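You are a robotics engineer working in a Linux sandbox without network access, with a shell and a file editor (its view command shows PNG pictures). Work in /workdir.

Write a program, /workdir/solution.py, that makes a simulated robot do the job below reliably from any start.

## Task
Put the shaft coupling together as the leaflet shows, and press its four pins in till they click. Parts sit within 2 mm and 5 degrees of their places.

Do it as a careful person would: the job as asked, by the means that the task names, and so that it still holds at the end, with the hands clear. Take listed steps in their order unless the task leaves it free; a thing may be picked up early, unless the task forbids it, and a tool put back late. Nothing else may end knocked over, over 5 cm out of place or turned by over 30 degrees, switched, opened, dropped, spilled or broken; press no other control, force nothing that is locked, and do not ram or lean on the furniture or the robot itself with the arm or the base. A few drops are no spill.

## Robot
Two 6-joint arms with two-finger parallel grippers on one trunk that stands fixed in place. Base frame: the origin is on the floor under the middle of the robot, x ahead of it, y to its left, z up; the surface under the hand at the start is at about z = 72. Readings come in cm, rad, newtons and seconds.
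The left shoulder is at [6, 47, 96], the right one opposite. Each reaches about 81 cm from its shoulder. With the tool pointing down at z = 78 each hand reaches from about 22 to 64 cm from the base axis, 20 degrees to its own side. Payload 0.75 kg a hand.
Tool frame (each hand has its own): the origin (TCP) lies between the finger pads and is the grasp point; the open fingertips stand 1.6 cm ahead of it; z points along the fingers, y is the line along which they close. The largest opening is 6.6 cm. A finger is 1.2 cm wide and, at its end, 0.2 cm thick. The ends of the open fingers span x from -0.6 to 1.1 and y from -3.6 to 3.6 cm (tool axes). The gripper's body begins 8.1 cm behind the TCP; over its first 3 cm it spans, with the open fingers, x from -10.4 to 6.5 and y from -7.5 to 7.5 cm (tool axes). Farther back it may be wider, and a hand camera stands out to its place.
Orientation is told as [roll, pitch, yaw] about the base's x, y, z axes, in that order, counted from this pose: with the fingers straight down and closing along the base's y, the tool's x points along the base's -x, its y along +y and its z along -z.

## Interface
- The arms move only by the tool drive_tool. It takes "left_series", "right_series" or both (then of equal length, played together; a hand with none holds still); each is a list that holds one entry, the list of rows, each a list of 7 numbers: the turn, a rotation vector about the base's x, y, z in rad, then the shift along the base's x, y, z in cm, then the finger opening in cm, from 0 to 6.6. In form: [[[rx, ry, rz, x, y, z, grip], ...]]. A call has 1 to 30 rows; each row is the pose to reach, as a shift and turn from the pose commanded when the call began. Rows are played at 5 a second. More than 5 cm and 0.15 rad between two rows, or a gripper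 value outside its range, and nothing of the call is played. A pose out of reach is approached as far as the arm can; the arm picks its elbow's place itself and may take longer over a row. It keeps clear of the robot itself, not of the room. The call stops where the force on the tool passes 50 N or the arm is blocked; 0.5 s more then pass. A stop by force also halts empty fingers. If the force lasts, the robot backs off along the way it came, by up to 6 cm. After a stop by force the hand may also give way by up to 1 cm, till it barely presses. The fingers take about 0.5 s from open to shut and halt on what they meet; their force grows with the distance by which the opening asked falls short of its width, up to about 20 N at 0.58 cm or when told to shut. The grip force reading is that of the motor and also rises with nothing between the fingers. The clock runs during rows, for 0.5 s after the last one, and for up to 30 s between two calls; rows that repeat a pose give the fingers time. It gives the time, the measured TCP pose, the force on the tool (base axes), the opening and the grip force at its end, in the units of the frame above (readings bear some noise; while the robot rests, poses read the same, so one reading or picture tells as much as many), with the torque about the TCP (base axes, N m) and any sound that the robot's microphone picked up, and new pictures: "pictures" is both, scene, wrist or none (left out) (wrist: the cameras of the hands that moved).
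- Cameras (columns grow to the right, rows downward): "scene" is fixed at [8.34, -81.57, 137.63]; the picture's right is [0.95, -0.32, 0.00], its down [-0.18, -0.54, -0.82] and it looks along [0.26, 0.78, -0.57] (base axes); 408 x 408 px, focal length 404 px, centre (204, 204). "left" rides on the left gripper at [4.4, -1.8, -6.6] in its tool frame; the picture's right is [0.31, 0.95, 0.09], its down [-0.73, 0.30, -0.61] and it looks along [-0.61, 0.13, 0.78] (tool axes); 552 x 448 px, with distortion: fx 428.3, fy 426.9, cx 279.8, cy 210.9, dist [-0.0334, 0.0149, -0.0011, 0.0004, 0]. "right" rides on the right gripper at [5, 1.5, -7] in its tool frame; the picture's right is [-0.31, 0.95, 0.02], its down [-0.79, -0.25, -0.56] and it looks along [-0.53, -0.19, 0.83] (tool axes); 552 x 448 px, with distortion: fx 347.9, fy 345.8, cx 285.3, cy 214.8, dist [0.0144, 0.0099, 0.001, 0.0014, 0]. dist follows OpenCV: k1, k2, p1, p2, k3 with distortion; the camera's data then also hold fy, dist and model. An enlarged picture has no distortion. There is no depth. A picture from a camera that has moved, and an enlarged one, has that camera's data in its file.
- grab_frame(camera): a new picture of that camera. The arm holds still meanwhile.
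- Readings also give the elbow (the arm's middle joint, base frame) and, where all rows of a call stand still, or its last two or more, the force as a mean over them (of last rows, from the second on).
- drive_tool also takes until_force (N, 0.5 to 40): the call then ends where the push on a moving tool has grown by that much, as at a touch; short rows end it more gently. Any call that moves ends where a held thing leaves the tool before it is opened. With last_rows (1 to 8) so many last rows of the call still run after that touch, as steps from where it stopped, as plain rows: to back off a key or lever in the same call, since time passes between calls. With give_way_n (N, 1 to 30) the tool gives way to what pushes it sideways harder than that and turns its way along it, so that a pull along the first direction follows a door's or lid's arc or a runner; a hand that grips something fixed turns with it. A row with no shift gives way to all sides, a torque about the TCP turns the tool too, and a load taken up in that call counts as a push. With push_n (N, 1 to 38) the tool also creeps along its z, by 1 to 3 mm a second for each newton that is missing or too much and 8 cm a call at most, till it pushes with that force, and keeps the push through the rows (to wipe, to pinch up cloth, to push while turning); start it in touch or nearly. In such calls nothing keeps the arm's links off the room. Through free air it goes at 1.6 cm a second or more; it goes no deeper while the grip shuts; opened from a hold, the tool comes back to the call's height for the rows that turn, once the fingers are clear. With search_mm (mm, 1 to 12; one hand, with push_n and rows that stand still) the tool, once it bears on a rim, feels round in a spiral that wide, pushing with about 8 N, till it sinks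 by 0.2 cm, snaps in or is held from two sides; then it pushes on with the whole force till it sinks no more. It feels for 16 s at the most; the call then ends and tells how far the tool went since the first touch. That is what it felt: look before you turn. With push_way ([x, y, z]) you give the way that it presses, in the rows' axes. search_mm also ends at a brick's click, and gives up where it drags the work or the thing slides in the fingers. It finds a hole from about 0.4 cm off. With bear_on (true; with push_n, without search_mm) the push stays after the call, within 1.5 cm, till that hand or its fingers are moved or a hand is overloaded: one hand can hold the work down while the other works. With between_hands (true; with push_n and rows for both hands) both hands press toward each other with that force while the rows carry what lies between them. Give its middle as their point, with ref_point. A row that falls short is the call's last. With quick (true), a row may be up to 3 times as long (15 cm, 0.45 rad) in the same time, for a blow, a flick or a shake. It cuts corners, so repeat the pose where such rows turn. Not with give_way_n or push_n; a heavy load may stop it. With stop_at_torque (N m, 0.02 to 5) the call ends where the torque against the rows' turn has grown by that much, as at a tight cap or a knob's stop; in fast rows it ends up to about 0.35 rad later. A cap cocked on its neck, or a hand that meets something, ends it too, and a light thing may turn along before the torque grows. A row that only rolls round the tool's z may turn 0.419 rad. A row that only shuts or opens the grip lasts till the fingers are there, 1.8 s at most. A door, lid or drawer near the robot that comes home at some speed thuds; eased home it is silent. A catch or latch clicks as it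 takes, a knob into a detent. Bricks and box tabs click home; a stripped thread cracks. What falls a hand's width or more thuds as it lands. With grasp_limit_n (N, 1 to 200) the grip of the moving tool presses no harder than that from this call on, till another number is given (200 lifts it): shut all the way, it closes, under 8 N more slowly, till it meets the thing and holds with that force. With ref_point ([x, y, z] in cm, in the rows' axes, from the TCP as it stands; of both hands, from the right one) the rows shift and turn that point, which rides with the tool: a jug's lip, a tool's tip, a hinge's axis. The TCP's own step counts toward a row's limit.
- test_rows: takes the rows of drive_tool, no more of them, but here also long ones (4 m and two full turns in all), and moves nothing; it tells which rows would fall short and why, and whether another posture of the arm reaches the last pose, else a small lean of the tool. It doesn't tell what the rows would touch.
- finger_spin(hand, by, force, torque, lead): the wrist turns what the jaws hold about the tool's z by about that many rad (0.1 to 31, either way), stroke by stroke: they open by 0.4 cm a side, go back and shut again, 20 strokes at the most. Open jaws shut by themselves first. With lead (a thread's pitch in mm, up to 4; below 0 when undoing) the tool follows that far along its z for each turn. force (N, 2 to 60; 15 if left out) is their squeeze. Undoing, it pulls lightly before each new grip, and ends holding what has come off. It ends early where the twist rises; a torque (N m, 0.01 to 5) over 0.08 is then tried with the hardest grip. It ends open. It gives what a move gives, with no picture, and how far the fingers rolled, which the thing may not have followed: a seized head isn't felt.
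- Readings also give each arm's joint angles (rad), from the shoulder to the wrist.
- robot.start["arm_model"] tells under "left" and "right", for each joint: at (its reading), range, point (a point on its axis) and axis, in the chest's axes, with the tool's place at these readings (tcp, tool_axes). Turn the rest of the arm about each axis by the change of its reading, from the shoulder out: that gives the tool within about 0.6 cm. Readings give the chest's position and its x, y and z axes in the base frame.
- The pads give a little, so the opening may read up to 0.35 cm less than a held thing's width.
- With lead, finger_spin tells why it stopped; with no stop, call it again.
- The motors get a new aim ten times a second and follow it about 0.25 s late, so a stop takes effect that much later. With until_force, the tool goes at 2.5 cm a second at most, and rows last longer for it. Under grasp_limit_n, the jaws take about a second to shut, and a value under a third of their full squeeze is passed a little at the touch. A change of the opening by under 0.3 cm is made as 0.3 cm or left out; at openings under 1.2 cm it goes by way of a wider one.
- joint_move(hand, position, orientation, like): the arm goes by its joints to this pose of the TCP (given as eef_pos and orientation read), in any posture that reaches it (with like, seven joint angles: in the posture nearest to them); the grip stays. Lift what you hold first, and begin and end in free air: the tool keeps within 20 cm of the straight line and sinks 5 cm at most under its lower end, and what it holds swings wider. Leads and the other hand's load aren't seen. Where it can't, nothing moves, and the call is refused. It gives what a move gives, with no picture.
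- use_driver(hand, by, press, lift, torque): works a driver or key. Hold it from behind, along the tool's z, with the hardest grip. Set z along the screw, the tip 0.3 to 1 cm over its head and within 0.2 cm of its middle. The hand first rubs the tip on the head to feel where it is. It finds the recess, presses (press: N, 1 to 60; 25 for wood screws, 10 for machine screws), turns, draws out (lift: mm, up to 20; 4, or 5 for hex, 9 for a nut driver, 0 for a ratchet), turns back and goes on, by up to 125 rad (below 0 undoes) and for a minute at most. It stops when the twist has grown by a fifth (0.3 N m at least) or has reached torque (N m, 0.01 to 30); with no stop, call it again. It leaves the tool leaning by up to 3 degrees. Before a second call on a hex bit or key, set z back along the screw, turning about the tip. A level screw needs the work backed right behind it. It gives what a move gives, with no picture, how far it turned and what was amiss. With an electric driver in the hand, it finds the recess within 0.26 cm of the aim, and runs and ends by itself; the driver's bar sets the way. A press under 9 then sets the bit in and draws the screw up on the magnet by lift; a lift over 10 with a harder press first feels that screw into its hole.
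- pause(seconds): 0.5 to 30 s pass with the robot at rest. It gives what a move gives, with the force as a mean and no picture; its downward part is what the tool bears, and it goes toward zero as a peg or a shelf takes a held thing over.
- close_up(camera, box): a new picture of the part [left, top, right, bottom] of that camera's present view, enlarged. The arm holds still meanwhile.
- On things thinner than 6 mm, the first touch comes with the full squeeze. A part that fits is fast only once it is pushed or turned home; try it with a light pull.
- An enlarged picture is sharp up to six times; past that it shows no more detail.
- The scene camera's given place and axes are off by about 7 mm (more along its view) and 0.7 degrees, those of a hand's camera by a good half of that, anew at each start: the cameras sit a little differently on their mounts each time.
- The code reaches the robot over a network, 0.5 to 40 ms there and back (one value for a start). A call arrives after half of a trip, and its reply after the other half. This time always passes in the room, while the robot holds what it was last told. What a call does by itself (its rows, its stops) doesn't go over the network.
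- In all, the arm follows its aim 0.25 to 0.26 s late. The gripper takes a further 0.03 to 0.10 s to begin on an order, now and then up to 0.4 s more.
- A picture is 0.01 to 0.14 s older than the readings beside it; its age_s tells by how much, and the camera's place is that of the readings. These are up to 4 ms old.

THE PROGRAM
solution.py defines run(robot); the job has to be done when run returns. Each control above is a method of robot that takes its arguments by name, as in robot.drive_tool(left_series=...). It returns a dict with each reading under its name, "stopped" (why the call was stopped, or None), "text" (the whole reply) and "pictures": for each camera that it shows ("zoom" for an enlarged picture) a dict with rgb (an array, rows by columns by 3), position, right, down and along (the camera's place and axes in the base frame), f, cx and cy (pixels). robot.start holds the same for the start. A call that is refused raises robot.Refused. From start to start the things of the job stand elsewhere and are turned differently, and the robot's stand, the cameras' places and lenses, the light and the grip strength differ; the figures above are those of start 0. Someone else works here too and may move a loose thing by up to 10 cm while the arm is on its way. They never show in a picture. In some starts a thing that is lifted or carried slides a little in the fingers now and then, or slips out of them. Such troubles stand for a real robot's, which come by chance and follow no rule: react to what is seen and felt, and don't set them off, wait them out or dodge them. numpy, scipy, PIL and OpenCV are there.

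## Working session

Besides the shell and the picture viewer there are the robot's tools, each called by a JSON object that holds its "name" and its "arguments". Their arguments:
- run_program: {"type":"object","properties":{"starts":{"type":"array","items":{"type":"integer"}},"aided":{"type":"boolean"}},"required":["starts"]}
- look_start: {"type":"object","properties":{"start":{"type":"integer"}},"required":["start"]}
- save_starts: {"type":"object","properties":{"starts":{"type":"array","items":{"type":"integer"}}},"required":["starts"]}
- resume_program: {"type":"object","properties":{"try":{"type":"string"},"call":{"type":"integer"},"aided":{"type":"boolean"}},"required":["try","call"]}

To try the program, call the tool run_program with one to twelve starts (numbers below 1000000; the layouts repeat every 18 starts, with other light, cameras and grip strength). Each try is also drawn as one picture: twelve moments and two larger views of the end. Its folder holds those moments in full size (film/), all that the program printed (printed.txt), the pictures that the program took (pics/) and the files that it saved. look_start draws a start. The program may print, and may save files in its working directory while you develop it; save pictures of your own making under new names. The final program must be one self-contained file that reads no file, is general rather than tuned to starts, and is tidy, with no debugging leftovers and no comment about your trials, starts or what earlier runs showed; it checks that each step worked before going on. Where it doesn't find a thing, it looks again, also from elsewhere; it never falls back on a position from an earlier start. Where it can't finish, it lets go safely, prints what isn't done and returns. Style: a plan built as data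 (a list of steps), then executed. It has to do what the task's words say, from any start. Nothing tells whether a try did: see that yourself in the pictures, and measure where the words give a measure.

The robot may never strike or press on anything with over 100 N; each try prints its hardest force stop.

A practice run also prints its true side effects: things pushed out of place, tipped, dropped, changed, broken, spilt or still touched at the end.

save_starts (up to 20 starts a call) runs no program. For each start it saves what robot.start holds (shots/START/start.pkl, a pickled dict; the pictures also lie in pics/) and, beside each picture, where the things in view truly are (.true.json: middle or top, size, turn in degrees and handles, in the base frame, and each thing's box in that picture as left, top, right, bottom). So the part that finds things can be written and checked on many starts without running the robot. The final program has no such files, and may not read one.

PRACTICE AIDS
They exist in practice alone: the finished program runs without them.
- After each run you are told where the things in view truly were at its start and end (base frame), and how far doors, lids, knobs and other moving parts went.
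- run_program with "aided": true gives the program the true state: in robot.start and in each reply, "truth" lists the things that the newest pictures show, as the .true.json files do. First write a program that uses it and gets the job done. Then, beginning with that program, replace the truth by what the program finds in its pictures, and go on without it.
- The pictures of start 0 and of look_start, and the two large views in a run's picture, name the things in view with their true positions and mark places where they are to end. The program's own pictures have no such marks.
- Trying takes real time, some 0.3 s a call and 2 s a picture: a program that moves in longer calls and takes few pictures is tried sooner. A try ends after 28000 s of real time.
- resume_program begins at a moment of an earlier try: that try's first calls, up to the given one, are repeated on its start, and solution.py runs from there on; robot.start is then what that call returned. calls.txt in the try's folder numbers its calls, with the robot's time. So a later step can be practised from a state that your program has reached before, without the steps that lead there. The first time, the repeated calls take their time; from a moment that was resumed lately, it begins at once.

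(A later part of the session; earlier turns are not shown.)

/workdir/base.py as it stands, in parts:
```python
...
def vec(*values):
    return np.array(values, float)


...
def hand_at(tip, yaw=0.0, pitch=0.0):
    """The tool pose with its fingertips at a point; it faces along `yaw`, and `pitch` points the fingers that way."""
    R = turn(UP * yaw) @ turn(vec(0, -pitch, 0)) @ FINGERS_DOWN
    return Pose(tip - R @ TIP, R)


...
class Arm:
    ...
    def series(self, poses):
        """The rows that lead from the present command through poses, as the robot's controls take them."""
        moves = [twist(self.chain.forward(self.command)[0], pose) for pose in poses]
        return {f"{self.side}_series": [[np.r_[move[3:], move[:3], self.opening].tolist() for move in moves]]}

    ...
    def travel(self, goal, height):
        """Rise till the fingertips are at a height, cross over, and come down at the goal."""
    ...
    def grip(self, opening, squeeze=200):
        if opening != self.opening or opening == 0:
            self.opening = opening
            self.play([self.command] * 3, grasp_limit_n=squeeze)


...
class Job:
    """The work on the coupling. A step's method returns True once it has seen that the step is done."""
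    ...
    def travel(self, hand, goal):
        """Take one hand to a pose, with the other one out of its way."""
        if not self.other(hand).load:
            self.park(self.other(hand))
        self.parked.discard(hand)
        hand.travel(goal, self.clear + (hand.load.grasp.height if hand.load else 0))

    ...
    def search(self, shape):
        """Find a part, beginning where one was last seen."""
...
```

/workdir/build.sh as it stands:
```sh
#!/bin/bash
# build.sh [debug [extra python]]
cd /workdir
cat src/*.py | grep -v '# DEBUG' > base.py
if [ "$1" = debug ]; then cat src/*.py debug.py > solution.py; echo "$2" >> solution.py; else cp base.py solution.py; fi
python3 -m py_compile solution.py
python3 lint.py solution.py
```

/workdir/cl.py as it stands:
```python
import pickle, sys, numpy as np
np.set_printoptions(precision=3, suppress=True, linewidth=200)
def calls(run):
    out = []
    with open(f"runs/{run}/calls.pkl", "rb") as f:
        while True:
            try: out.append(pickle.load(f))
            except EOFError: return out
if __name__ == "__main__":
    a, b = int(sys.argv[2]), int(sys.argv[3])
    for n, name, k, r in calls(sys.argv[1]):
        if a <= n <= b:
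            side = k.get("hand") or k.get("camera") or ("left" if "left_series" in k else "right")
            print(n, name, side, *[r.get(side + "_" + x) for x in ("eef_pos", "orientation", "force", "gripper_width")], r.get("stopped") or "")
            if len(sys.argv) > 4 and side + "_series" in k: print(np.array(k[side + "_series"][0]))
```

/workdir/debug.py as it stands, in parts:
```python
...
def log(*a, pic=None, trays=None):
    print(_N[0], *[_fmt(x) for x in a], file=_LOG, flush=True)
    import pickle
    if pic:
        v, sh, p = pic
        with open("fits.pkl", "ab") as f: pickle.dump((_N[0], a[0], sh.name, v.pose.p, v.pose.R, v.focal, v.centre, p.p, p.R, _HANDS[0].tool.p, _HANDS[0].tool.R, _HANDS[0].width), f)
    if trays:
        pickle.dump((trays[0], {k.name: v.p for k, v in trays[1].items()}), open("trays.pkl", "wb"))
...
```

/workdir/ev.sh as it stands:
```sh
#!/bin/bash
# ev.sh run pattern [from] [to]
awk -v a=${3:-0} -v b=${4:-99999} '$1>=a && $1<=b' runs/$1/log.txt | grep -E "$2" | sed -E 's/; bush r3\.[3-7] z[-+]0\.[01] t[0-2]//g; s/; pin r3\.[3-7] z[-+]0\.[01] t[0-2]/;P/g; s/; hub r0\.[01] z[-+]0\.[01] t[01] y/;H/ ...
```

{"name": "run_program", "arguments": {"starts": [126,127,129,130,132,133,134,135,136,139], "aided": true}}

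```text
start 126: the program ran to its end; ended at 683 s after 760 calls; force stops 0; side effects: none; picture: runs/045_start126/film.png
truly, at the start (base frame, cm): coupling half middle [32.0, -3.0, 75.8], turned -50.0 degrees; coupling hub middle [37.3, -22.1, 74.4], turned -140.0 degrees; rubber bush middle [24.4, -18.1, 73.3], turned 37.0 degrees; rubber bush middle [27.0, -24.7, 73.3], turned -86.0 degrees; rubber bush middle [27.9, -28.9, 73.3], turned 54.0 degrees; rubber bush middle [28.6, -33.5, 73.3], turned 22.0 degrees; coupling pin middle [32.7, 30.0, 74.4], turned 12.0 degrees; coupling pin middle [34.9, 22.3, 74.4], turned -179.0 degrees; coupling pin middle [43.2, 30.0, 74.4], turned 86.0 degrees; coupling pin middle [45.9, 23.9, 74.4], turned 94.0 degrees; coupling bush tray middle [32.2, -25.7, 72.7], turned -78.0 degrees; shaft coupling leaflet middle [61.1, -27.6, 85.3], turned -92.0 degrees; coupling pin tray middle [39.6, 26.3, 73.0], turned -80.0 degrees; flapped carton near flap middle [59.3, 5.6, 81.4], turned to 186.0 degrees (shut 0.0, open 186.0); flapped carton right flap middle [72.9, -7.4, 83.5], turned to 165.4 degrees (shut 0.0, open 178.0)
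truly, at the end (base frame, cm): coupling half middle [32.0, -3.0, 75.8], turned -49.0 degrees; coupling hub middle [32.0, -3.0, 78.9], turned -139.0 degrees; coupling pin middle [31.8, -6.4, 77.3], turned -19.0 degrees; coupling pin middle [28.5, -2.7, 77.3], turned -173.0 degrees; coupling pin middle [35.5, -3.2, 77.3], turned 88.0 degrees; coupling pin middle [32.3, 0.5, 77.3], turned 53.0 degrees; coupling bush tray middle [32.2, -25.7, 72.7], turned -78.0 degrees; coupling pin tray middle [39.6, 26.3, 73.0], turned -80.0 degrees; shaft coupling leaflet middle [61.1, -27.6, 85.3], turned -92.0 degrees; steel sleeve middle [51.3, 68.0, 73.2], turned -65.0 degrees
truly, parts that move: flapped carton near flap turns from 0 (shut) to 186 (open) degrees: 186 at the start, 186 to 186 on the way, 186 at the end; flapped carton right flap turns from 0 (shut) to 178 (open) degrees: 165.4 at the start, 165.4 to 165.4 on the way, 165.4 at the end
The coupling is put together.
clicks 4 time 682.5
T half[32.0, -3.0, 75.8]/-49/0; hub r0.0 z+0.0 t0 y0; bush r3.5 z+0.0 t0; bush r3.5 z+0.0 t0; bush r3.5 z+0.0 t0; bush r3.5 z+0.0 t0; pin r3.4 z+0.0 t1; pin r3.5 z+0.0 t0; pin r3.5 z+0.0 t0; pin r3.5 z+0.0 t0
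calls 760 real 1104 cpu 24

start 127: the program ran to its end; ended at 762 s after 681 calls; force stops 0; side effects: none; picture: runs/045_start127/film.png
truly, at the start (base frame, cm): coupling half middle [45.5, 3.8, 76.8], turned 149.0 degrees; coupling hub middle [46.3, -18.5, 75.3], turned -132.0 degrees; rubber bush middle [33.2, -12.2, 74.2], turned -73.0 degrees; rubber bush middle [35.3, -16.8, 74.2], turned -8.0 degrees; rubber bush middle [35.6, -21.9, 74.2], turned -97.0 degrees; rubber bush middle [35.3, -25.7, 74.2], turned -62.0 degrees; coupling pin middle [36.5, 28.9, 75.3], turned 140.0 degrees; coupling pin middle [38.6, 20.2, 75.3], turned 86.0 degrees; coupling pin middle [42.5, 34.2, 75.3], turned -115.0 degrees; coupling pin middle [47.7, 22.6, 75.3], turned 110.0 degrees; coupling bush tray middle [40.0, -19.4, 73.6], turned -88.0 degrees; coupling pin tray middle [41.0, 28.0, 73.9], turned -74.0 degrees; flapped carton near flap middle [61.5, 12.3, 83.0], turned to 180.6 degrees (shut 0.0, open 186.0); shaft coupling leaflet middle [66.0, -21.5, 86.2], turned -85.0 degrees; steel sleeve middle [67.3, 34.0, 79.6], turned 82.0 degrees; steel sleeve middle [67.8, 37.1, 79.6], turned 28.0 degrees
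truly, at the end (base frame, cm): coupling half middle [35.6, 0.0, 76.8], turned 144.0 degrees; coupling hub middle [35.6, 0.0, 79.8], turned -125.0 degrees; coupling pin middle [39.1, 0.6, 78.2], turned 150.0 degrees; coupling pin middle [32.2, -0.6, 78.3], turned 109.0 degrees; coupling pin middle [36.2, -3.4, 78.3], turned -158.0 degrees; coupling pin middle [35.1, 3.5, 78.2], turned 87.0 degrees; coupling pin tray middle [41.0, 28.0, 73.9], turned -74.0 degrees; coupling bush tray middle [40.0, -19.4, 73.6], turned -88.0 degrees; steel sleeve middle [65.1, 41.1, 78.0], turned -98.0 degrees; steel sleeve middle [65.7, 47.7, 79.9], turned 82.0 degrees; steel sleeve middle [67.3, 45.5, 80.5], turned 29.0 degrees; steel sleeve middle [67.3, 34.0, 79.6], turned 82.0 degrees; steel sleeve middle [69.5, 40.0, 82.0], turned -136.0 degrees; shaft coupling leaflet middle [66.0, -21.5, 86.2], turned -85.0 degrees; steel sleeve middle [69.2, 41.0, 79.8], turned 0.0 degrees; steel sleeve middle [67.8, 45.6, 77.7], turned 8.0 degrees
truly, parts that move: flapped carton near flap turns from 0 (shut) to 186 (open) degrees: 180.6 at the start, 180.6 to 180.6 on the way, 180.6 at the end
The coupling is put together.
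clicks 4 time 762.3
T half[35.6, 0.0, 76.8]/144/0; hub r0.0 z-0.1 t0 y1; bush r3.6 z-0.1 t1; bush r3.5 z-0.1 t1; bush r3.6 z-0.1 t1; bush r3.5 z-0.1 t1; pin r3.6 z-0.1 t0; pin r3.5 z+0.0 t0; pin r3.5 z+0.0 t0; pin r3.5 z-0.1 t0
calls 681 real 1123 cpu 24

start 129: the program ran to its end; ended at 1054 s after 929 calls; force stops 0; side effects: none; picture: runs/045_start129/film.png
truly, at the start (base frame, cm): coupling half middle [31.8, -9.3, 75.9], turned 25.0 degrees; coupling hub middle [41.2, 9.4, 74.4], turned -23.0 degrees; rubber bush middle [33.7, 21.9, 73.3], turned 150.0 degrees; rubber bush middle [31.0, 18.0, 73.3], turned 114.0 degrees; rubber bush middle [30.0, 12.4, 73.3], turned 82.0 degrees; rubber bush middle [28.2, 4.9, 73.3], turned -136.0 degrees; coupling pin middle [31.0, -24.6, 74.4], turned -150.0 degrees; coupling pin middle [28.5, -36.3, 74.4], turned -71.0 degrees; coupling pin middle [38.5, -25.8, 74.4], turned -93.0 degrees; coupling pin middle [38.5, -32.8, 74.4], turned -30.0 degrees; coupling bush tray middle [36.2, 12.5, 72.7], turned -102.0 degrees; flapped carton near flap middle [59.2, -4.5, 83.9], turned to 165.4 degrees (shut 0.0, open 186.0); coupling pin tray middle [33.7, -30.0, 73.0], turned -93.0 degrees; steel sleeve middle [62.3, 28.4, 79.0], turned 103.0 degrees; steel sleeve middle [64.6, 26.9, 79.6], turned 50.0 degrees; shaft coupling leaflet middle [57.9, -36.9, 85.3], turned -93.0 degrees
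truly, at the end (base frame, cm): coupling half middle [29.6, -3.8, 75.9], turned 21.0 degrees; coupling hub middle [29.6, -3.8, 78.9], turned -68.0 degrees; rubber bush middle [26.4, -2.4, 76.0], turned -144.0 degrees; coupling pin middle [28.2, -7.0, 77.3], turned -130.0 degrees; coupling pin middle [32.8, -5.2, 77.3], turned -100.0 degrees; coupling pin middle [26.4, -2.4, 77.3], turned 8.0 degrees; coupling pin middle [31.0, -0.6, 77.3], turned 5.0 degrees; coupling pin tray middle [33.7, -30.1, 73.0], turned -93.0 degrees; coupling bush tray middle [36.2, 12.5, 72.7], turned -102.0 degrees; steel sleeve middle [62.3, 28.4, 79.0], turned 103.0 degrees; steel sleeve middle [64.6, 26.9, 79.6], turned 50.0 degrees; shaft coupling leaflet middle [69.0, -34.1, 85.3], turned -73.0 degrees; steel sleeve middle [53.2, 68.4, 73.2], turned -79.0 degrees
truly, parts that move: flapped carton near flap turns from 0 (shut) to 186 (open) degrees: 165.4 at the start, 165.4 to 165.4 on the way, 165.4 at the end; flapped carton right flap turns from 0 (shut) to 178 (open) degrees: 156.8 at the start, 156.8 to 156.9 on the way, 156.9 at the end
set pin 3 into the hub: the pin is not where it was
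set pin 3 into the hub: the pin is not where it was
set pin 3 into the hub: the pin is not where it was
set pin 3 into the hub: the pin is not where it was
set pin 3 into the hub: the pin is not where it was
The coupling is put together.
clicks 4 time 1054.3
T half[29.6, -3.8, 75.9]/21/0; hub r0.0 z-0.1 t0 y1; bush r3.5 z-0.1 t0; bush r3.5 z-0.1 t0; bush r3.5 z-0.1 t0; bush r3.5 z-0.1 t0; pin r3.5 z-0.1 t0; pin r3.5 z-0.1 t0; pin r3.5 z-0.1 t0; pin r3.5 z-0.1 t0
calls 929 real 1705 cpu 64

start 130: the program ran to its end; ended at 809 s after 715 calls; force stops 0; side effects: none; picture: runs/045_start130/film.png
truly, at the start (base frame, cm): coupling half middle [44.3, -1.0, 76.7], turned -72.0 degrees; coupling hub middle [32.2, -21.7, 75.2], turned -162.0 degrees; rubber bush middle [42.9, -32.3, 74.1], turned -117.0 degrees; rubber bush middle [40.8, -24.0, 74.1], turned -139.0 degrees; rubber bush middle [44.0, -19.7, 74.1], turned 67.0 degrees; rubber bush middle [40.8, -15.1, 74.1], turned 122.0 degrees; coupling pin middle [40.2, 27.4, 75.2], turned -56.0 degrees; coupling pin middle [40.8, 19.5, 75.2], turned -101.0 degrees; coupling pin middle [50.9, 24.8, 75.2], turned -174.0 degrees; coupling pin middle [50.9, 15.9, 75.2], turned 177.0 degrees; coupling bush tray middle [37.1, -22.8, 73.5], turned 88.0 degrees; coupling pin tray middle [46.7, 22.3, 73.8], turned -93.0 degrees; shaft coupling leaflet middle [65.1, -32.7, 86.1], turned -98.0 degrees; flapped carton near flap middle [66.2, 0.8, 83.2], turned to 177.7 degrees (shut 0.0, open 186.0)
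truly, at the end (base frame, cm): coupling half middle [34.7, -1.5, 76.7], turned -71.0 degrees; coupling hub middle [34.7, -1.5, 79.7], turned -161.0 degrees; rubber bush middle [31.6, 0.0, 76.8], turned 139.0 degrees; coupling pin middle [33.2, -4.6, 78.1], turned -124.0 degrees; coupling pin middle [36.2, 1.7, 78.1], turned -154.0 degrees; coupling pin middle [37.9, -3.0, 78.1], turned 156.0 degrees; coupling pin middle [31.5, 0.0, 78.1], turned 162.0 degrees; coupling bush tray middle [37.1, -22.8, 73.5], turned 88.0 degrees; coupling pin tray middle [46.7, 22.3, 73.8], turned -93.0 degrees; shaft coupling leaflet middle [65.1, -32.7, 86.1], turned -98.0 degrees; steel sleeve middle [69.6, 37.8, 79.8], turned 88.0 degrees
truly, parts that move: flapped carton near flap turns from 0 (shut) to 186 (open) degrees: 177.7 at the start, 177.7 to 177.7 on the way, 177.7 at the end; flapped carton right flap turns from 0 (shut) to 178 (open) degrees: 165.8 at the start, 165.8 to 165.8 on the way, 165.8 at the end
The coupling is put together.
clicks 4 time 809.3
T half[34.7, -1.5, 76.7]/-71/0; hub r0.0 z-0.1 t0 y0; bush r3.5 z-0.1 t0; bush r3.5 z-0.1 t0; bush r3.4 z-0.1 t0; bush r3.5 z-0.1 t0; pin r3.4 z-0.1 t0; pin r3.5 z-0.1 t0; pin r3.5 z-0.1 t0; pin r3.5 z-0.1 t0
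calls 715 real 1464 cpu 24

start 132: the program ran to its end; ended at 736 s after 682 calls; force stops 0; side effects: none; picture: runs/045_start132/film.png
truly, at the start (base frame, cm): coupling half middle [49.9, -8.1, 76.2], turned -56.0 degrees; coupling hub middle [55.5, -36.9, 74.8], turned 38.0 degrees; rubber bush middle [43.0, -27.2, 73.7], turned 67.0 degrees; rubber bush middle [45.6, -34.0, 73.7], turned -47.0 degrees; rubber bush middle [43.8, -38.9, 73.7], turned -147.0 degrees; rubber bush middle [43.5, -44.1, 73.7], turned 39.0 degrees; coupling pin middle [45.1, 21.5, 74.8], turned -160.0 degrees; coupling pin middle [45.3, 11.9, 74.8], turned -138.0 degrees; coupling pin middle [54.8, 23.7, 74.8], turned 85.0 degrees; coupling pin middle [55.1, 13.9, 74.8], turned -144.0 degrees; coupling bush tray middle [51.0, -35.7, 73.1], turned -90.0 degrees; coupling pin tray middle [51.6, 17.0, 73.4], turned -81.0 degrees
truly, at the end (base frame, cm): coupling half middle [36.8, 0.0, 76.2], turned -58.0 degrees; coupling hub middle [36.8, 0.0, 79.2], turned 122.0 degrees; rubber bush middle [33.4, 0.7, 76.3], turned -34.0 degrees; coupling pin middle [40.2, -0.8, 77.6], turned -173.0 degrees; coupling pin middle [37.6, 3.4, 77.6], turned -174.0 degrees; coupling pin middle [36.1, -3.5, 77.6], turned 27.0 degrees; coupling pin middle [33.4, 0.7, 77.6], turned -158.0 degrees; coupling bush tray middle [51.0, -35.7, 73.1], turned -90.0 degrees; coupling pin tray middle [51.6, 17.0, 73.4], turned -81.0 degrees
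truly, parts that move: flapped carton near flap turns from 0 (shut) to 186 (open) degrees: 170.2 at the start, 170.2 to 170.2 on the way, 170.2 at the end; flapped carton right flap turns from 0 (shut) to 178 (open) degrees: 171.8 at the start, 171.8 to 171.8 on the way, 171.8 at the end; flapped carton left flap turns from 0 (shut) to 130 (open) degrees: 125.7 at the start, 125.7 to 125.7 on the way, 125.7 at the end
The coupling is put together.
clicks 4 time 736.3
T half[36.8, 0.0, 76.2]/-58/0; hub r0.0 z-0.1 t0 y0; bush r3.6 z-0.1 t1; bush r3.5 z-0.1 t0; bush r3.6 z-0.1 t0; bush r3.5 z-0.1 t0; pin r3.5 z-0.1 t0; pin r3.5 z-0.1 t0; pin r3.6 z-0.1 t0; pin r3.5 z-0.1 t0
calls 682 real 1061 cpu 25

start 133: the program ran to its end; ended at 907 s after 794 calls; force stops 0; side effects: none; picture: runs/045_start133/film.png
truly, at the start (base frame, cm): coupling half middle [45.1, -5.2, 76.0], turned 52.0 degrees; coupling hub middle [42.2, 20.2, 74.5], turned 5.0 degrees; rubber bush middle [31.4, 30.4, 73.4], turned -138.0 degrees; rubber bush middle [32.7, 23.5, 73.4], turned -154.0 degrees; rubber bush middle [31.4, 19.5, 73.4], turned 148.0 degrees; rubber bush middle [31.0, 12.4, 73.4], turned 21.0 degrees; coupling pin middle [32.0, -25.5, 74.5], turned 122.0 degrees; coupling pin middle [33.7, -35.5, 74.5], turned -118.0 degrees; coupling pin middle [39.8, -25.7, 74.5], turned 110.0 degrees; coupling pin middle [40.0, -33.7, 74.5], turned -47.0 degrees; coupling pin tray middle [36.1, -31.8, 73.1], turned -89.0 degrees; coupling bush tray middle [37.0, 20.2, 72.8], turned -100.0 degrees; flapped carton near flap middle [61.8, -3.0, 82.4], turned to 178.6 degrees (shut 0.0, open 186.0); shaft coupling leaflet middle [63.5, -36.4, 85.4], turned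 -92.0 degrees
truly, at the end (base frame, cm): coupling half middle [36.0, 0.0, 76.0], turned 58.0 degrees; coupling hub middle [36.0, 0.0, 79.0], turned -32.0 degrees; rubber bush middle [35.2, 3.4, 76.1], turned -169.0 degrees; coupling pin middle [36.7, -3.4, 77.4], turned 11.0 degrees; coupling pin middle [39.4, 0.7, 77.4], turned -101.0 degrees; coupling pin middle [32.6, -0.8, 77.4], turned 115.0 degrees; coupling pin middle [35.2, 3.4, 77.4], turned -7.0 degrees; coupling pin tray middle [36.1, -31.8, 73.1], turned -89.0 degrees; coupling bush tray middle [37.0, 20.2, 72.8], turned -100.0 degrees; shaft coupling leaflet middle [63.5, -36.4, 85.4], turned -92.0 degrees; steel sleeve middle [48.8, 60.1, 73.3], turned -92.0 degrees; steel sleeve middle [67.6, 62.1, 94.7], turned 63.0 degrees
truly, parts that move: flapped carton near flap turns from 0 (shut) to 186 (open) degrees: 178.6 at the start, 178.6 to 178.6 on the way, 178.6 at the end; flapped carton left flap turns from 0 (shut) to 130 (open) degrees: 116.8 at the start, 116.8 to 116.8 on the way, 116.8 at the end
set pin 4 into the hub: stopped in row 5 (right hand): the held thing left the tool; the commanded pose is now the measured one
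The coupling is put together.
clicks 4 time 906.9
T half[36.0, 0.0, 76.0]/58/0; hub r0.0 z-0.1 t0 y0; bush r3.5 z-0.1 t0; bush r3.6 z-0.1 t0; bush r3.5 z-0.1 t0; pin r3.5 z-0.1 t0; pin r3.5 z-0.1 t0; pin r3.5 z-0.1 t0; pin r3.5 z-0.1 t0
calls 792 real 1539 cpu 32

start 134: the program ran to its end; ended at 832 s after 1217 calls; force stops 0; side effects: none; picture: runs/045_start134/film.png
truly, at the start (base frame, cm): coupling half middle [42.1, -4.8, 75.9], turned -20.0 degrees; coupling hub middle [36.6, -24.9, 74.5], turned 24.0 degrees; rubber bush middle [26.2, -18.5, 73.4], turned -156.0 degrees; rubber bush middle [25.1, -22.1, 73.4], turned 48.0 degrees; coupling pin middle [30.9, 22.6, 74.5], turned -112.0 degrees; coupling pin middle [32.0, 13.6, 74.5], turned 110.0 degrees; coupling pin middle [37.6, 23.3, 74.5], turned -170.0 degrees; coupling pin middle [40.5, 16.7, 74.5], turned -85.0 degrees; coupling bush tray middle [30.4, -26.5, 72.8], turned -93.0 degrees; flapped carton near flap middle [59.0, -3.7, 82.4], turned to 178.3 degrees (shut 0.0, open 186.0); coupling pin tray middle [35.9, 18.6, 73.1], turned -83.0 degrees; shaft coupling leaflet middle [60.2, -36.6, 85.4], turned -97.0 degrees; flapped carton right flap middle [72.2, -17.4, 83.4], turned to 168.1 degrees (shut 0.0, open 178.0); steel sleeve middle [66.0, 22.0, 78.7], turned 70.0 degrees; rusty steel sleeve middle [69.3, 22.5, 81.4], turned -135.0 degrees; crumpled plastic bag middle [74.3, -7.4, 84.3]
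truly, at the end (base frame, cm): coupling half middle [34.9, 0.6, 75.9], turned -30.0 degrees; coupling hub middle [34.9, 0.6, 78.9], turned 60.0 degrees; coupling pin middle [35.8, -2.8, 77.3], turned -119.0 degrees; coupling pin middle [31.5, -0.3, 77.3], turned 159.0 degrees; coupling pin middle [38.3, 1.5, 77.3], turned -141.0 degrees; coupling pin middle [34.0, 3.9, 77.3], turned -97.0 degrees; coupling bush tray middle [30.4, -26.5, 72.8], turned -93.0 degrees; shaft coupling leaflet middle [60.2, -36.6, 85.4], turned -97.0 degrees; coupling pin tray middle [35.9, 18.7, 73.1], turned -83.0 degrees
truly, parts that move: flapped carton near flap turns from 0 (shut) to 186 (open) degrees: 178.3 at the start, 178.3 to 178.3 on the way, 178.3 at the end; flapped carton right flap turns from 0 (shut) to 178 (open) degrees: 168.1 at the start, 168.1 to 168.1 on the way, 168.1 at the end
set bush 2 into the coupling half: the right hand cannot reach [ 23. -29.  74.]
set bush 2 into the coupling half: the right hand cannot reach [ 23. -29.  74.]
set bush 2 into the coupling half: the right hand cannot reach [ 23. -29.  74.]
The coupling is put together.
clicks 4 time 831.9
T half[34.9, 0.6, 75.9]/-30/0; hub r0.0 z-0.1 t0 y0; bush r3.5 z-0.1 t0; bush r3.5 z-0.1 t0; pin r3.5 z-0.1 t0; pin r3.5 z-0.1 t0; pin r3.5 z-0.1 t0; pin r3.4 z-0.1 t0
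calls 1217 real 1449 cpu 28

start 135: the program ran to its end; ended at 769 s after 699 calls; force stops 0; side effects: none; picture: runs/045_start135/film.png
truly, at the start (base frame, cm): coupling half middle [44.7, -3.9, 75.2], turned 137.0 degrees; coupling hub middle [51.0, 23.5, 73.8], turned 84.0 degrees; rubber bush middle [42.5, 31.7, 72.7], turned -146.0 degrees; rubber bush middle [39.5, 25.5, 72.7], turned 171.0 degrees; rubber bush middle [37.3, 21.5, 72.7], turned -115.0 degrees; rubber bush middle [37.5, 14.7, 72.7], turned 71.0 degrees; coupling pin middle [35.8, -23.1, 73.8], turned 119.0 degrees; coupling pin middle [31.7, -29.6, 73.8], turned 49.0 degrees; coupling pin middle [45.0, -26.4, 73.8], turned 66.0 degrees; coupling pin middle [41.8, -37.3, 73.8], turned 82.0 degrees; coupling bush tray middle [45.7, 23.4, 72.1], turned -100.0 degrees; coupling pin tray middle [40.2, -29.0, 72.4], turned -121.0 degrees; flapped carton near flap middle [68.5, -2.1, 83.5], turned to 163.9 degrees (shut 0.0, open 186.0); steel sleeve middle [70.1, 34.6, 78.4], turned 96.0 degrees; steel sleeve middle [72.3, 32.8, 79.0], turned 43.0 degrees; steel sleeve middle [75.1, 21.7, 78.1], turned 96.0 degrees
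truly, at the end (base frame, cm): coupling half middle [34.4, 0.8, 75.2], turned 127.0 degrees; coupling hub middle [34.4, 0.8, 78.3], turned 37.0 degrees; rubber bush middle [34.9, 4.3, 75.4], turned 61.0 degrees; coupling pin middle [30.9, 1.3, 76.7], turned 96.0 degrees; coupling pin middle [37.9, 0.3, 76.7], turned 35.0 degrees; coupling pin middle [33.9, -2.7, 76.7], turned 95.0 degrees; coupling pin middle [34.9, 4.3, 76.7], turned 126.0 degrees; coupling pin tray middle [40.2, -29.0, 72.4], turned -121.0 degrees; coupling bush tray middle [45.7, 23.3, 72.1], turned -100.0 degrees; shaft coupling leaflet middle [70.2, -35.4, 84.7], turned -97.0 degrees
truly, parts that move: flapped carton near flap turns from 0 (shut) to 186 (open) degrees: 163.9 at the start, 163.9 to 163.9 on the way, 163.9 at the end; flapped carton right flap turns from 0 (shut) to 178 (open) degrees: 178 at the start, 178 to 178 on the way, 178 at the end
set pin 4 into the hub: the pin is not in the fingers
The coupling is put together.
clicks 4 time 768.8
T half[34.4, 0.8, 75.2]/127/0; hub r0.0 z-0.0 t0 y0; bush r3.5 z+0.0 t0; bush r3.5 z+0.0 t0; bush r3.5 z+0.0 t0; bush r3.5 z+0.0 t0; pin r3.5 z+0.0 t0; pin r3.5 z+0.0 t0; pin r3.5 z+0.0 t1; pin r3.5 z+0.0 t0
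calls 699 real 1145 cpu 29

start 136: the program ran to its end; ended at 914 s after 837 calls; force stops 0; side effects: none; picture: runs/045_start136/film.png
truly, at the start (base frame, cm): coupling half middle [32.6, -10.3, 75.9], turned 29.0 degrees; coupling hub middle [43.4, 17.8, 74.5], turned -115.0 degrees; rubber bush middle [30.1, 26.3, 73.4], turned -1.0 degrees; rubber bush middle [30.3, 20.4, 73.4], turned -168.0 degrees; rubber bush middle [31.6, 15.6, 73.4], turned -5.0 degrees; rubber bush middle [32.1, 5.3, 73.4], turned 29.0 degrees; coupling pin middle [27.4, -29.1, 74.5], turned -154.0 degrees; coupling pin middle [26.7, -40.1, 74.5], turned -24.0 degrees; coupling pin middle [34.2, -31.0, 74.5], turned 14.0 degrees; coupling pin middle [35.9, -39.9, 74.5], turned 35.0 degrees; shaft coupling leaflet middle [60.5, -39.5, 85.4], turned -94.0 degrees; coupling bush tray middle [36.9, 16.4, 72.8], turned -86.0 degrees; flapped carton near flap middle [57.9, -5.9, 82.1], turned to 181.1 degrees (shut 0.0, open 186.0); coupling pin tray middle [31.8, -33.7, 73.1], turned -91.0 degrees; flapped carton right flap middle [71.9, -18.7, 83.4], turned to 168.5 degrees (shut 0.0, open 178.0); steel sleeve middle [64.6, 18.0, 78.8], turned 84.0 degrees
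truly, at the end (base frame, cm): coupling half middle [29.0, -3.3, 75.9], turned 20.0 degrees; coupling hub middle [29.0, -3.3, 79.0], turned -160.0 degrees; rubber bush middle [25.8, -1.8, 76.1], turned 20.0 degrees; coupling pin middle [27.5, -6.5, 77.4], turned -128.0 degrees; coupling pin middle [30.4, -0.1, 77.4], turned 10.0 degrees; coupling pin middle [25.8, -1.8, 77.4], turned 134.0 degrees; coupling pin middle [32.1, -4.8, 77.4], turned 14.0 degrees; coupling pin tray middle [31.8, -33.7, 73.1], turned -90.0 degrees; shaft coupling leaflet middle [60.5, -39.5, 85.4], turned -94.0 degrees; coupling bush tray middle [36.9, 16.4, 72.8], turned -86.0 degrees; steel sleeve middle [64.2, 29.5, 79.7], turned 31.0 degrees; steel sleeve middle [62.2, 25.0, 77.2], turned -96.0 degrees; steel sleeve middle [66.6, 24.1, 81.2], turned -134.0 degrees; steel sleeve middle [62.9, 22.3, 76.0], turned -6.0 degrees; steel sleeve middle [66.3, 25.1, 79.0], turned 2.0 degrees; steel sleeve middle [65.0, 21.1, 78.8], turned 31.0 degrees
truly, parts that move: flapped carton near flap turns from 0 (shut) to 186 (open) degrees: 181.1 at the start, 181.1 to 181.1 on the way, 181.1 at the end; flapped carton right flap turns from 0 (shut) to 178 (open) degrees: 168.5 at the start, 168.5 to 168.5 on the way, 168.5 at the end
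set pin 1 into the hub: stopped in row 8 (right hand): the held thing left the tool; the commanded pose is now the measured one
set pin 3 into the hub: stopped in row 6 (right hand): the held thing left the tool; the commanded pose is now the measured one
The coupling is put together.
clicks 4 time 913.6
T half[29.0, -3.3, 75.9]/20/0; hub r0.0 z-0.0 t0 y0; bush r3.5 z-0.0 t0; bush r3.5 z-0.0 t0; bush r3.5 z-0.0 t0; bush r3.5 z-0.0 t0; pin r3.5 z+0.0 t0; pin r3.5 z+0.0 t0; pin r3.5 z+0.0 t0; pin r3.4 z+0.0 t0
calls 837 real 1528 cpu 32

start 139: the program ran to its end; ended at 1047 s after 886 calls; force stops 4, the hardest at 62 N; side effects: none; picture: runs/045_start139/film.png
truly, at the start (base frame, cm): coupling half middle [47.1, -15.3, 75.9], turned -12.0 degrees; coupling hub middle [43.6, 8.0, 74.5], turned -30.0 degrees; rubber bush middle [33.5, 18.4, 73.4], turned 39.0 degrees; rubber bush middle [34.5, 10.7, 73.4], turned 116.0 degrees; rubber bush middle [33.0, 6.6, 73.4], turned -31.0 degrees; rubber bush middle [34.2, 3.0, 73.4], turned 105.0 degrees; coupling pin middle [31.9, -37.5, 74.5], turned -77.0 degrees; coupling pin middle [32.9, -45.5, 74.5], turned -148.0 degrees; coupling pin middle [41.2, -36.5, 74.5], turned -72.0 degrees; coupling pin middle [42.5, -46.1, 74.5], turned 150.0 degrees; coupling bush tray middle [40.6, 9.3, 72.8], turned -88.0 degrees; coupling pin tray middle [38.6, -43.0, 73.1], turned -90.0 degrees; flapped carton near flap middle [64.3, -9.2, 81.4], turned to 186.0 degrees (shut 0.0, open 186.0); shaft coupling leaflet middle [65.8, -43.2, 85.3], turned -90.0 degrees; steel sleeve middle [64.2, 17.5, 78.7], turned 46.0 degrees; rusty steel sleeve middle [67.4, 16.6, 81.3], turned -159.0 degrees
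truly, at the end (base frame, cm): coupling half middle [29.0, -6.3, 75.9], turned -18.0 degrees; coupling hub middle [29.0, -6.3, 78.9], turned -18.0 degrees; rubber bush middle [32.1, -4.7, 76.0], turned 71.0 degrees; rubber bush middle [27.4, -3.1, 76.0], turned 97.0 degrees; coupling pin middle [25.9, -7.9, 77.3], turned -46.0 degrees; coupling pin middle [30.6, -9.4, 77.3], turned -59.0 degrees; coupling pin middle [32.1, -4.7, 77.3], turned -31.0 degrees; coupling pin middle [27.4, -3.2, 77.3], turned -126.0 degrees; coupling pin tray middle [38.6, -43.0, 73.1], turned -90.0 degrees; coupling bush tray middle [40.6, 9.4, 72.8], turned -89.0 degrees
truly, parts that move: flapped carton near flap turns from 0 (shut) to 186 (open) degrees: 186 at the start, 186 to 186 on the way, 186 at the end; flapped carton right flap turns from 0 (shut) to 178 (open) degrees: 159.5 at the start, 159.5 to 159.5 on the way, 159.5 at the end
set pin 4 into the hub: stopped in row 5 (right hand): the force on the tool passed its limit at 52 N (the readings are from after the stop); the commanded pose is now the measured one
set pin 4 into the hub: stopped (right hand): the force on the tool passed its limit at 56 N (the readings are from after the stop); the commanded pose is now the measured one
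set pin 4 into the hub: stopped in row 6 (right hand): the force on the tool passed its limit at 50 N (the readings are from after the stop); the commanded pose is now the measured one
set pin 4 into the hub: stopped (right hand): the force on the tool passed its limit at 62 N (the readings are from after the stop); the commanded pose is now the measured one
The coupling is put together.
clicks 4 time 1046.8
T half[29.0, -6.3, 75.9]/-18/0; hub r0.0 z-0.1 t0 y0; bush r3.5 z-0.1 t0; bush r3.5 z-0.1 t0; bush r3.4 z-0.1 t0; bush r3.6 z-0.1 t0; pin r3.5 z-0.1 t0; pin r3.5 z-0.1 t0; pin r3.5 z-0.1 t0; pin r3.5 z-0.1 t0
calls 886 real 1789 cpu 43
```

```bash
cd /workdir && python3 - <<'E'
import glob,re,numpy as np
def vs(l): return [np.array(x.split(),float) for x in re.findall(r"\[([-0-9. ]+)\]",l)]
for run in sorted(glob.glob('runs/045*')+glob.glob('runs/029*')):
    out={'bush':[],'pin':[],'hub':[]}; t=None
    for l in open(run+'/log.txt'):
        w=l.split()
        if w[1]=='took' and w[2] in out: t=(w[2],vs(l))
        elif w[1]=='load' and t:
            v=vs(l); d=v[0]-t[1][0]; out[t[0]].append(f"{d[2]*10:+.0f}/{np.degrees(v[1][0]-t[1][1][0]):+.0f}"); t=None
        elif w[1]=='SETBACK' and t: out[t[0]].append('X'); t=None
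    print(run[5:],*[k[0]+': '+' '.join(v) for k,v in out.items()],sep='  ')
E
```

```text
029_start100  b: -1/-1 -2/+0 -1/+1 +1/-1  p: -2/+0 -1/-0 -2/+0 -2/+0  h: -0/-1
029_start101  b: -1/+0 -2/+0 -1/-1 -1/+0  p: -1/+2 -2/+0 -2/+0 -1/+0  h: -1/+0
029_start102  b: -1/+0 -2/+1 -1/-0 -1/-0  p: +0/+0 -2/+0 -1/+0 -2/+0  h: -1/+0
029_start104  b: -1/+1 -1/+1 -0/-0 +0/-1  p: -2/+2 -1/+1 -3/+0 -2/-0  h: -0/+0
029_start105  b: -2/+0 -2/+1 +1/-1 -1/+0  p: X  h: -2/+0
029_start106  b: +0/-0 -2/+0 -1/-1 -0/-0  p: -2/+0 -2/-1 -2/+0 -2/+1  h: -1/+0
029_start107  b: +0/+0 -0/+1 -1/+1 -1/-0  p: -2/+0 +1/+0 -1/-1 -2/+0  h: -1/+1
029_start98  b: -1/+0 -3/+0 -0/+0 -2/+0  p: -1/+1 -1/+0 +0/-1 +1/+0  h: -1/+0
029_start99  b: -3/+0 -2/+0 -1/+0 -1/-1  p: -3/+0 -2/-1 -1/-1 -2/+0  h: -2/-0
045_start126  b: -0/-0 -1/+0 -1/+1 -0/+0  p: -1/+1 -1/+1 -1/+1 -1/+1  h: -1/-0
045_start127  b: -1/+0 -0/+0 -1/+0 -0/-1  p: -1/+1 -1/-1 -0/-0 -1/-1  h: -0/+0 -2/+0
045_start129  b: -1/-1 -2/+0 -1/-0 -1/-0  p: -1/+0 -1/+2 -2/+0 -2/+1  h: -2/+0
045_start130  b: -2/+1 +0/-0 -0/-1 -2/+0  p: -2/+1 -0/+1 -1/+0 -4/+1  h: -1/+0
045_start132  b: -1/+0 -1/+1 +0/-0 -1/+0  p: +0/-1 -2/+0 -3/+0 +1/-1  h: -0/+0
045_start133  b: -2/+0 +0/+0 -0/-0 -1/+0  p: -1/+1 +0/-1 +0/-1 X -3/+0 -2/-1  h: +0/+0
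045_start134  b: -1/+0 -0/+0 -2/+1 -1/-0  p: -2/+1 -0/-0 -3/+2 -3/+0  h: -2/-0
045_start135  b: -0/+1 -1/-1 -0/-1 +0/-2  p: -2/+1 -1/-1 -1/+1 X -2/+0  h: +0/-0
045_start136  b: -1/+0 -1/-0 +0/+0 -1/+0  p: X +4/+1 -2/-1 X -2/+3 -2/+2  h: -1/+0 -2/+1
045_start139  b: -1/+0 -0/-1 -0/-0 -3/+0  p: -2/+0 -2/+0 -0/+1 -2/+0  h: -2/+0
```

```bash
cd /workdir && n=$(grep "===== set pin 4" runs/045_start139/log.txt | head -1 | cut -d' ' -f1); m=$(grep "===== press the pins" runs/045_start139/log.txt | head -1 | cut -d' ' -f1); ./ev.sh 045_start139 "=====|SETB|fallen|stance|given|took|heard|work|load|spot pin 0.[4-9]" $n $m | sed -E 's/ T [0-9].*//; s/\(the readings.*//' | cut -c1-130 | head -50
```

```text
620 ===== set pin 4 into the hub
632 spot pin 0.64 [56.71 -45.06 76.01] off [-5.03 -0.1 3.76] lean [1.01 -4.7]
633 spot pin 0.40 [61.32 -40.51 74.27] off [-2.37 -0.7 2.02] lean [4.07 2.77]
634 fallen pin 0.87 [60.94 -56.58 71.05] off [0.61 -0.19 -0.53] axis [-0.68 0.23 0.69]
638 spot pin 0.50 [60.98 -54.67 72.09] off [0.05 1.91 1.04] lean [5.37 48.3]
640 spot pin 0.48 [57.97 -54.58 71.55] off [-0.01 -0.27 -0.7] lean [4.46 1.77]
641 spot pin 0.52 [60.71 -61.52 68.5] off [2.58 -1.9 -3.74] lean [10.07 16.98]
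643 fallen pin 0.70 [60.3 -54.92 70.34] off [0.45 -0.2 -0.76] axis [-0.44 0.12 0.89]
647 spot pin 0.67 [60.27 -55.31 70.15] off [-0.03 -0.39 -0.19] lean [10.27 24.72]
648 stance [157.44 166.14 -25.78 26.77]
652 SETBACK stopped in row 5 (right hand): the force on the tool passed its limit at 52 N 
652 ===== set pin 4 into the hub
664 spot pin 0.43 [53.73 -60.17 74.31] off [-2.97 -0.22 2.06] lean [8.72 1.09]
665 spot pin 0.46 [66.54 -54.61 69.17] off [2.72 0.17 -3.08] lean [-4.09 4.68]
666 spot pin 0.44 [53.52 -54.72 74.22] off [-3. 0.28 1.98] lean [-4.22 0.7]
667 fallen pin 0.90 [61.12 -60.81 69.81] off [1.2 -0.29 -1.67] axis [-0.67 0.13 0.73]
671 spot pin 0.71 [61.49 -60.27 70.92] off [0.36 0.54 1.11] lean [10.33 30.03]
672 stance [152.71 166.16 -28.65 31.76]
677 SETBACK stopped (right hand): the force on the tool passed its limit at 56 N 
677 ===== set pin 4 into the hub
689 spot pin 0.42 [55.42 -60.27 73.02] off [-1.78 0. 0.77] lean [-0.26 -1.27]
690 spot pin 0.43 [54.56 -55.33 73.76] off [-2.39 0.11 1.51] lean [-6.22 -0.2]
691 fallen pin 0.89 [62.12 -60.16 69.72] off [1.64 0.05 -1.77] axis [-0.68 -0.03 0.73]
695 spot pin 0.72 [62.86 -60.52 71.1] off [0.73 -0.37 1.38] lean [7.53 31.88]
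697 spot pin 0.49 [60.91 -60.34 71.44] off [0.23 -0.38 -0.8] lean [6.19 5.37]
698 fallen pin 0.74 [63.12 -60.82 71.54] off [0.07 -0.1 0.25] axis [-0.54 0.19 0.82]
702 spot pin 0.67 [62.91 -61.12 69.43] off [-0.22 -0.3 -2.11] lean [10.96 24.63]
703 stance [152.22 166.16 -25.78 26.96]
707 SETBACK stopped in row 6 (right hand): the force on the tool passed its limit at 50 N 
707 ===== set pin 4 into the hub
719 spot pin 0.42 [57.34 -61.18 72.91] off [-1.68 -0.11 0.67] lean [0.69 0.02]
720 spot pin 0.42 [57.1 -56.83 72.86] off [-1.45 -0.56 0.62] lean [2.92 0.73]
721 fallen pin 0.93 [64.38 -61.09 69.73] off [1.94 -0.08 -1.79] axis [-0.7 -0.02 0.72]
725 spot pin 0.55 [65.7 -60.8 72.93] off [1.32 0.3 3.2] lean [-0.03 51.7]
727 spot pin 0.40 [62.97 -60.96 71.15] off [0.14 -0.16 -1.09] lean [2.5 2.04]
728 fallen pin 0.73 [65.26 -61.8 71.28] off [0.11 -0.12 -0.01] axis [-0.53 0.23 0.81]
732 spot pin 0.66 [65.11 -62.42 69.57] off [-0.15 -0.63 -1.7] lean [16.48 24.82]
733 stance [146.4 161.03 -28.65 29.79]
738 SETBACK stopped (right hand): the force on the tool passed its limit at 62 N 
738 ===== set pin 4 into the hub
751 spot pin 0.41 [61.76 -62.2 72.78] off [-1.69 -0.2 0.53] lean [3.5 3.39]
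752 spot pin 0.41 [60.77 -57.44 72.7] off [-1.66 -0.13 0.46] lean [-1.47 3.05]
756 spot pin 0.85 [31.67 -38.69 72.49] off [-0.28 -0.04 0.25] lean [1.78 -1.09]
760 spot pin 0.82 [32.14 -37.44 72.47] off [-0.07 0.36 0.02] lean [-0.53 0.06]
761 stance [19.84 0. 0. 0.]
764 spot pin 0.78 [31.96 -37.3 72.41] off [-0.17 0.28 -0.04] lean [-0.75 -0.3]
769 took pin 1.45 [0.2 0. 5.] [-0. -0. -1.]
779 load pin 0.69 [0.04 -0. 4.84] [0. -0. -1.] 1.45
783 work in 0.10 [-0.02 -0.04 -0.12]
788 ===== press the pins in till they click
```

```bash
cd /workdir && ./ev.sh 045_start134 "stance|took bush|SETB|spot bush 0.[6-9]" 0 760 | sed -E 's/ T [0-9].*//' | cut -c1-100 | head -40; grep -c room runs/045_start134/log.txt; grep room runs/045_start134/log.txt | sed -E 's/.*\(row 1: //; s/; short.*//' | sort | uniq -c; ./ev.sh 045_start129 "fallen|SETB" | sed -E 's/ T [0-9].*//' | cut -c1-100 | head -8
```

```text
29 spot bush 0.84 [26.01 -18.87 73.11] off [0.03 0.06 0.71] lean [0.26 0.07]
38 spot bush 0.87 [25.04 -22.07 73.01] off [0.07 0.07 0.61] lean [-0.04 -0.34]
46 spot bush 0.86 [24.81 -32.59 72.77] off [0.06 -0.04 0.37] lean [-0.81 0.76]
80 spot bush 0.86 [24.57 -33.18 73.04] off [0.01 -0. 0.15] lean [-0.35 1.01]
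84 spot bush 0.84 [24.13 -33.69 72.55] off [0.04 -0.34 -0.45] lean [0.05 -0.04]
94 stance [-20.98 -57.3 0. 0.]
99 spot bush 0.85 [24.29 -33.85 72.52] off [0.15 -0.18 -0.04] lean [0.82 0.19]
104 took bush 1.80 [0.23 -0. 2.73] [-0. 0. -1.]
141 spot bush 0.84 [23.29 -28.53 72.99] off [0. -0.01 0.09] lean [-0.51 0.9]
145 spot bush 0.84 [22.58 -29.38 72.57] off [-0.27 -0.61 -0.35] lean [0.55 -0.]
268 SETBACK the right hand cannot reach [23. -29. 74.]
277 spot bush 0.83 [23.03 -28.66 73.11] off [-0.02 -0.05 0.21] lean [-0.39 0.65]
281 spot bush 0.85 [22.66 -29.33 72.58] off [-0.06 -0.48 -0.5] lean [0.46 0.37]
404 SETBACK the right hand cannot reach [23. -29. 74.]
413 spot bush 0.85 [23.02 -28.76 73.08] off [-0. -0.01 0.19] lean [-0.29 0.88]
417 spot bush 0.84 [22.58 -29.38 72.56] off [-0.02 -0.48 -0.5] lean [0.33 0.09]
537 SETBACK the right hand cannot reach [23. -29. 74.]
546 spot bush 0.83 [22.99 -28.71 73.1] off [-0. -0.03 0.21] lean [-0.38 0.58]
550 spot bush 0.83 [22.67 -29.3 72.61] off [-0.04 -0.4 -0.47] lean [0.28 0.45]
639 stance [-10.28 -57.3 -13.75 0.]
644 spot bush 0.81 [22.76 -28.93 72.74] off [0.19 0.3 0.14] lean [0.53 0.2]
648 took bush 1.80 [0.01 -0. 2.71] [0.24 -0. -0.97]
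685 spot bush 0.84 [25.79 -22.14 73.08] off [-0.03 -0.05 0.19] lean [-0.24 0.67]
689 spot bush 0.84 [25.26 -22.64 72.65] off [-0.22 -0.39 -0.36] lean [0.25 0.07]
692 stance [40.32 -11.46 0. 0.]
695 spot bush 0.84 [25.28 -22.6 72.6] off [0.04 -0.02 -0.06] lean [0.49 0.4]
699 took bush 1.83 [0.28 -0. 2.77] [-0. -0. -1.]
735 spot bush 0.84 [26.65 -18.75 73.17] off [-0.03 -0.07 0.27] lean [0.04 0.55]
739 spot bush 0.83 [26.39 -18.93 72.68] off [-0. -0.21 -0.45] lean [0.1 0.16]
740 stance [54.08 0. 0. 0.]
743 spot bush 0.85 [26.37 -18.87 72.66] off [0.02 0.04 -0.01] lean [0.26 0.43]
747 took bush 1.80 [0.27 0. 2.8] [0. -0. -1.]
466
      1 the arm would meet the other arm
    465 the arm would meet the robot's body
569 fallen pin 0.80 [52.09 -50.01 70.74] off [0.54 -0.18 -0.69] axis [-0.61 0.24 0.75]
579 fallen pin 0.79 [54.37 -53.83 76.85] off [-4.5 2.09 5.26] axis [-0.65 0.33 0.69]
580 fallen pin 0.69 [51.45 -53.99 70.29] off [0.5 -0.39 -0.91] axis [-0.43 0.3 0.85]
592 SETBACK the pin is not where it was
607 fallen pin 0.81 [53.15 -52.32 70.24] off [0.55 0.04 -1.01] axis [-0.56 0.01 0.83]
619 SETBACK the pin is not where it was
634 fallen pin 0.82 [56.07 -52.35 69.75] off [0.55 -0.08 -1.59] axis [-0.61 0.01 0.79]
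646 SETBACK the pin is not where it was
```

```bash
cd /workdir && cat > x4.py <<'E'
def run(robot):
    import re
    job = Job(robot)
    def first_short(hand, poses):
        r = robot.test_rows(**hand.series(poses))
        m = re.search(r"rows? (\d+)", r["text"])
        return (int(m.group(1)) - 1, "" if "body" in r["text"] else "?") if m else (-1, "<")
    for hand, y in ((job.hands[1], -29), (job.hands[0], 29), (job.hands[0], 12)):
        job.travel(hand, hand_at(vec(30, y, 90), 0))
        for opening in (6.6, 3.3):
            hand.grip(opening)
            for pitch in (0, -0.24, -0.48):
                out = []
                for yaw in (-90, -60, -40, -20, 0, 20, 40, 60, 90):
                    xs = np.arange(27.5, 16, -0.4)
                    k, why = first_short(hand, [hand_at(vec(x, y, 73.5), np.radians(yaw), pitch) for x in xs])
                    out.append(f"{xs[k]:.1f}{why}")
                print(hand.side, y, opening, pitch, *out)
E
./build.sh debug "$(cat x4.py)"
```

```text
(no output)
```

{"name": "resume_program", "arguments": {"try": "045_start134", "call": 2}}

```text
start 134: the program ran to its end; ended at 24 s after 178 calls; force stops 0; side effects: none; picture: runs/046_start134/film.png
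truly, at the start (base frame, cm): coupling half middle [42.1, -4.8, 75.9], turned -20.0 degrees; coupling hub middle [36.6, -24.9, 74.5], turned 24.0 degrees; rubber bush middle [26.2, -18.5, 73.4], turned -156.0 degrees; rubber bush middle [25.1, -22.1, 73.4], turned 48.0 degrees; coupling pin middle [30.9, 22.6, 74.5], turned -112.0 degrees; coupling pin middle [32.0, 13.6, 74.5], turned 110.0 degrees; coupling pin middle [37.6, 23.3, 74.5], turned -170.0 degrees; coupling pin middle [40.5, 16.7, 74.5], turned -85.0 degrees; coupling bush tray middle [30.4, -26.5, 72.8], turned -93.0 degrees; flapped carton near flap middle [59.0, -3.7, 82.4], turned to 178.3 degrees (shut 0.0, open 186.0); coupling pin tray middle [35.9, 18.6, 73.1], turned -83.0 degrees; shaft coupling leaflet middle [60.2, -36.6, 85.4], turned -97.0 degrees; flapped carton right flap middle [72.2, -17.4, 83.4], turned to 168.1 degrees (shut 0.0, open 178.0); steel sleeve middle [66.0, 22.0, 78.7], turned 70.0 degrees; rusty steel sleeve middle [69.3, 22.5, 81.4], turned -135.0 degrees; crumpled plastic bag middle [74.3, -7.4, 84.3]
truly, at the end (base frame, cm): coupling half middle [42.1, -4.8, 75.9], turned -20.0 degrees; coupling hub middle [36.6, -24.9, 74.5], turned 24.0 degrees; rubber bush middle [26.2, -18.5, 73.4], turned -156.0 degrees; rubber bush middle [25.1, -22.1, 73.4], turned 48.0 degrees; coupling pin middle [30.9, 22.6, 74.5], turned -112.0 degrees; coupling pin middle [32.0, 13.6, 74.5], turned 110.0 degrees; coupling pin middle [37.6, 23.3, 74.5], turned -170.0 degrees; coupling pin middle [40.5, 16.7, 74.5], turned -85.0 degrees; coupling pin tray middle [35.9, 18.6, 73.1], turned -83.0 degrees; coupling bush tray middle [30.4, -26.5, 72.8], turned -93.0 degrees; flapped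 carton near flap middle [59.0, -3.7, 82.4], turned to 178.3 degrees (shut 0.0, open 186.0); shaft coupling leaflet middle [60.2, -36.6, 85.4], turned -97.0 degrees; steel sleeve middle [66.0, 22.0, 78.7], turned 70.0 degrees; steel sleeve middle [67.1, 24.9, 78.8], turned 16.0 degrees; rusty steel sleeve middle [69.3, 22.5, 81.4], turned -135.0 degrees; steel sleeve middle [65.3, 29.5, 77.2], turned -110.0 degrees
truly, parts that move: flapped carton near flap turns from 0 (shut) to 186 (open) degrees: 178.3 at the start, 178.3 to 178.3 on the way, 178.3 at the end; flapped carton right flap turns from 0 (shut) to 178 (open) degrees: 168.1 at the start, 168.1 to 168.1 on the way, 168.1 at the end
right -29 6.6 0 24.7 24.3 23.1 22.7 23.5 23.5 23.1 24.3 24.7
right -29 6.6 -0.24 24.7 23.5 21.9 20.3 20.7 20.7 21.9 23.1 24.7
right -29 6.6 -0.48 24.7 22.3 20.7 18.7 17.9 18.7 20.7 22.3 24.7
right -29 3.3 0 24.7 24.3 23.1 22.7 23.5 23.5 23.1 24.3 24.7
right -29 3.3 -0.24 24.7 23.5 21.5 19.9 20.7 20.7 21.5 23.1 24.7
right -29 3.3 -0.48 24.7 22.3 19.9 17.9 17.9 17.9 19.9 22.3 24.7
left 29 6.6 0 24.7 24.3 23.1 23.5 23.5 22.7 23.1 24.3 24.7
left 29 6.6 -0.24 24.7 23.1 21.9 20.7 20.7 20.3 21.9 23.5 24.7
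left 29 6.6 -0.48 24.7 22.3 20.7 18.7 17.9 18.7 20.7 22.3 24.7
left 29 3.3 0 24.7 24.3 23.1 23.5 23.5 22.7 23.1 24.3 24.7
left 29 3.3 -0.24 24.7 23.1 21.5 20.7 20.7 19.9 21.5 23.5 24.7
left 29 3.3 -0.48 24.7 22.3 19.9 18.3 17.9 18.3 19.9 22.3 24.7
left 12 6.6 0 24.7 24.3 23.1 23.5 23.5 22.7 23.1 24.3 24.7
left 12 6.6 -0.24 24.7 23.1 21.9 20.7 20.7 20.3 21.9 23.5 24.7
left 12 6.6 -0.48 24.7 22.3 20.7 18.7 17.9 18.7 20.7 22.3 24.7
left 12 3.3 0 24.7 24.3 23.1 23.5 23.5 22.7 23.1 24.3 24.7
left 12 3.3 -0.24 24.7 23.1 21.5 20.7 20.7 19.9 21.5 23.5 24.7
left 12 3.3 -0.48 24.7 22.3 19.9 18.3 17.9 18.3 19.9 22.3 24.7
```

```bash
cd /workdir && python3 - <<'E'
from cl import calls
for n,name,k,r in calls('046_start134')[8:10]: print(r['text'][:600])
import collections,re,glob
c=collections.Counter()
for run in glob.glob('runs/045*'):
    for n,name,k,r in calls(run[5:]):
        if name=='test_rows': c[re.sub(r'[0-9.]+','#',r['text'])[6:]]+=1
for k,v in c.most_common(): print(v,k[20:220])
E
```

```text
Traceback (most recent call last):
  File "<stdin>", line 2, in <module>
  File "/workdir/cl.py", line 5, in calls
    with open(f"runs/{run}/calls.pkl", "rb") as f:
         ~~~~^^^^^^^^^^^^^^^^^^^^^^^^^^^^^^^
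FileNotFoundError: [Errno 2] No such file or directory: 'runs/046_start134/calls.pkl'
```

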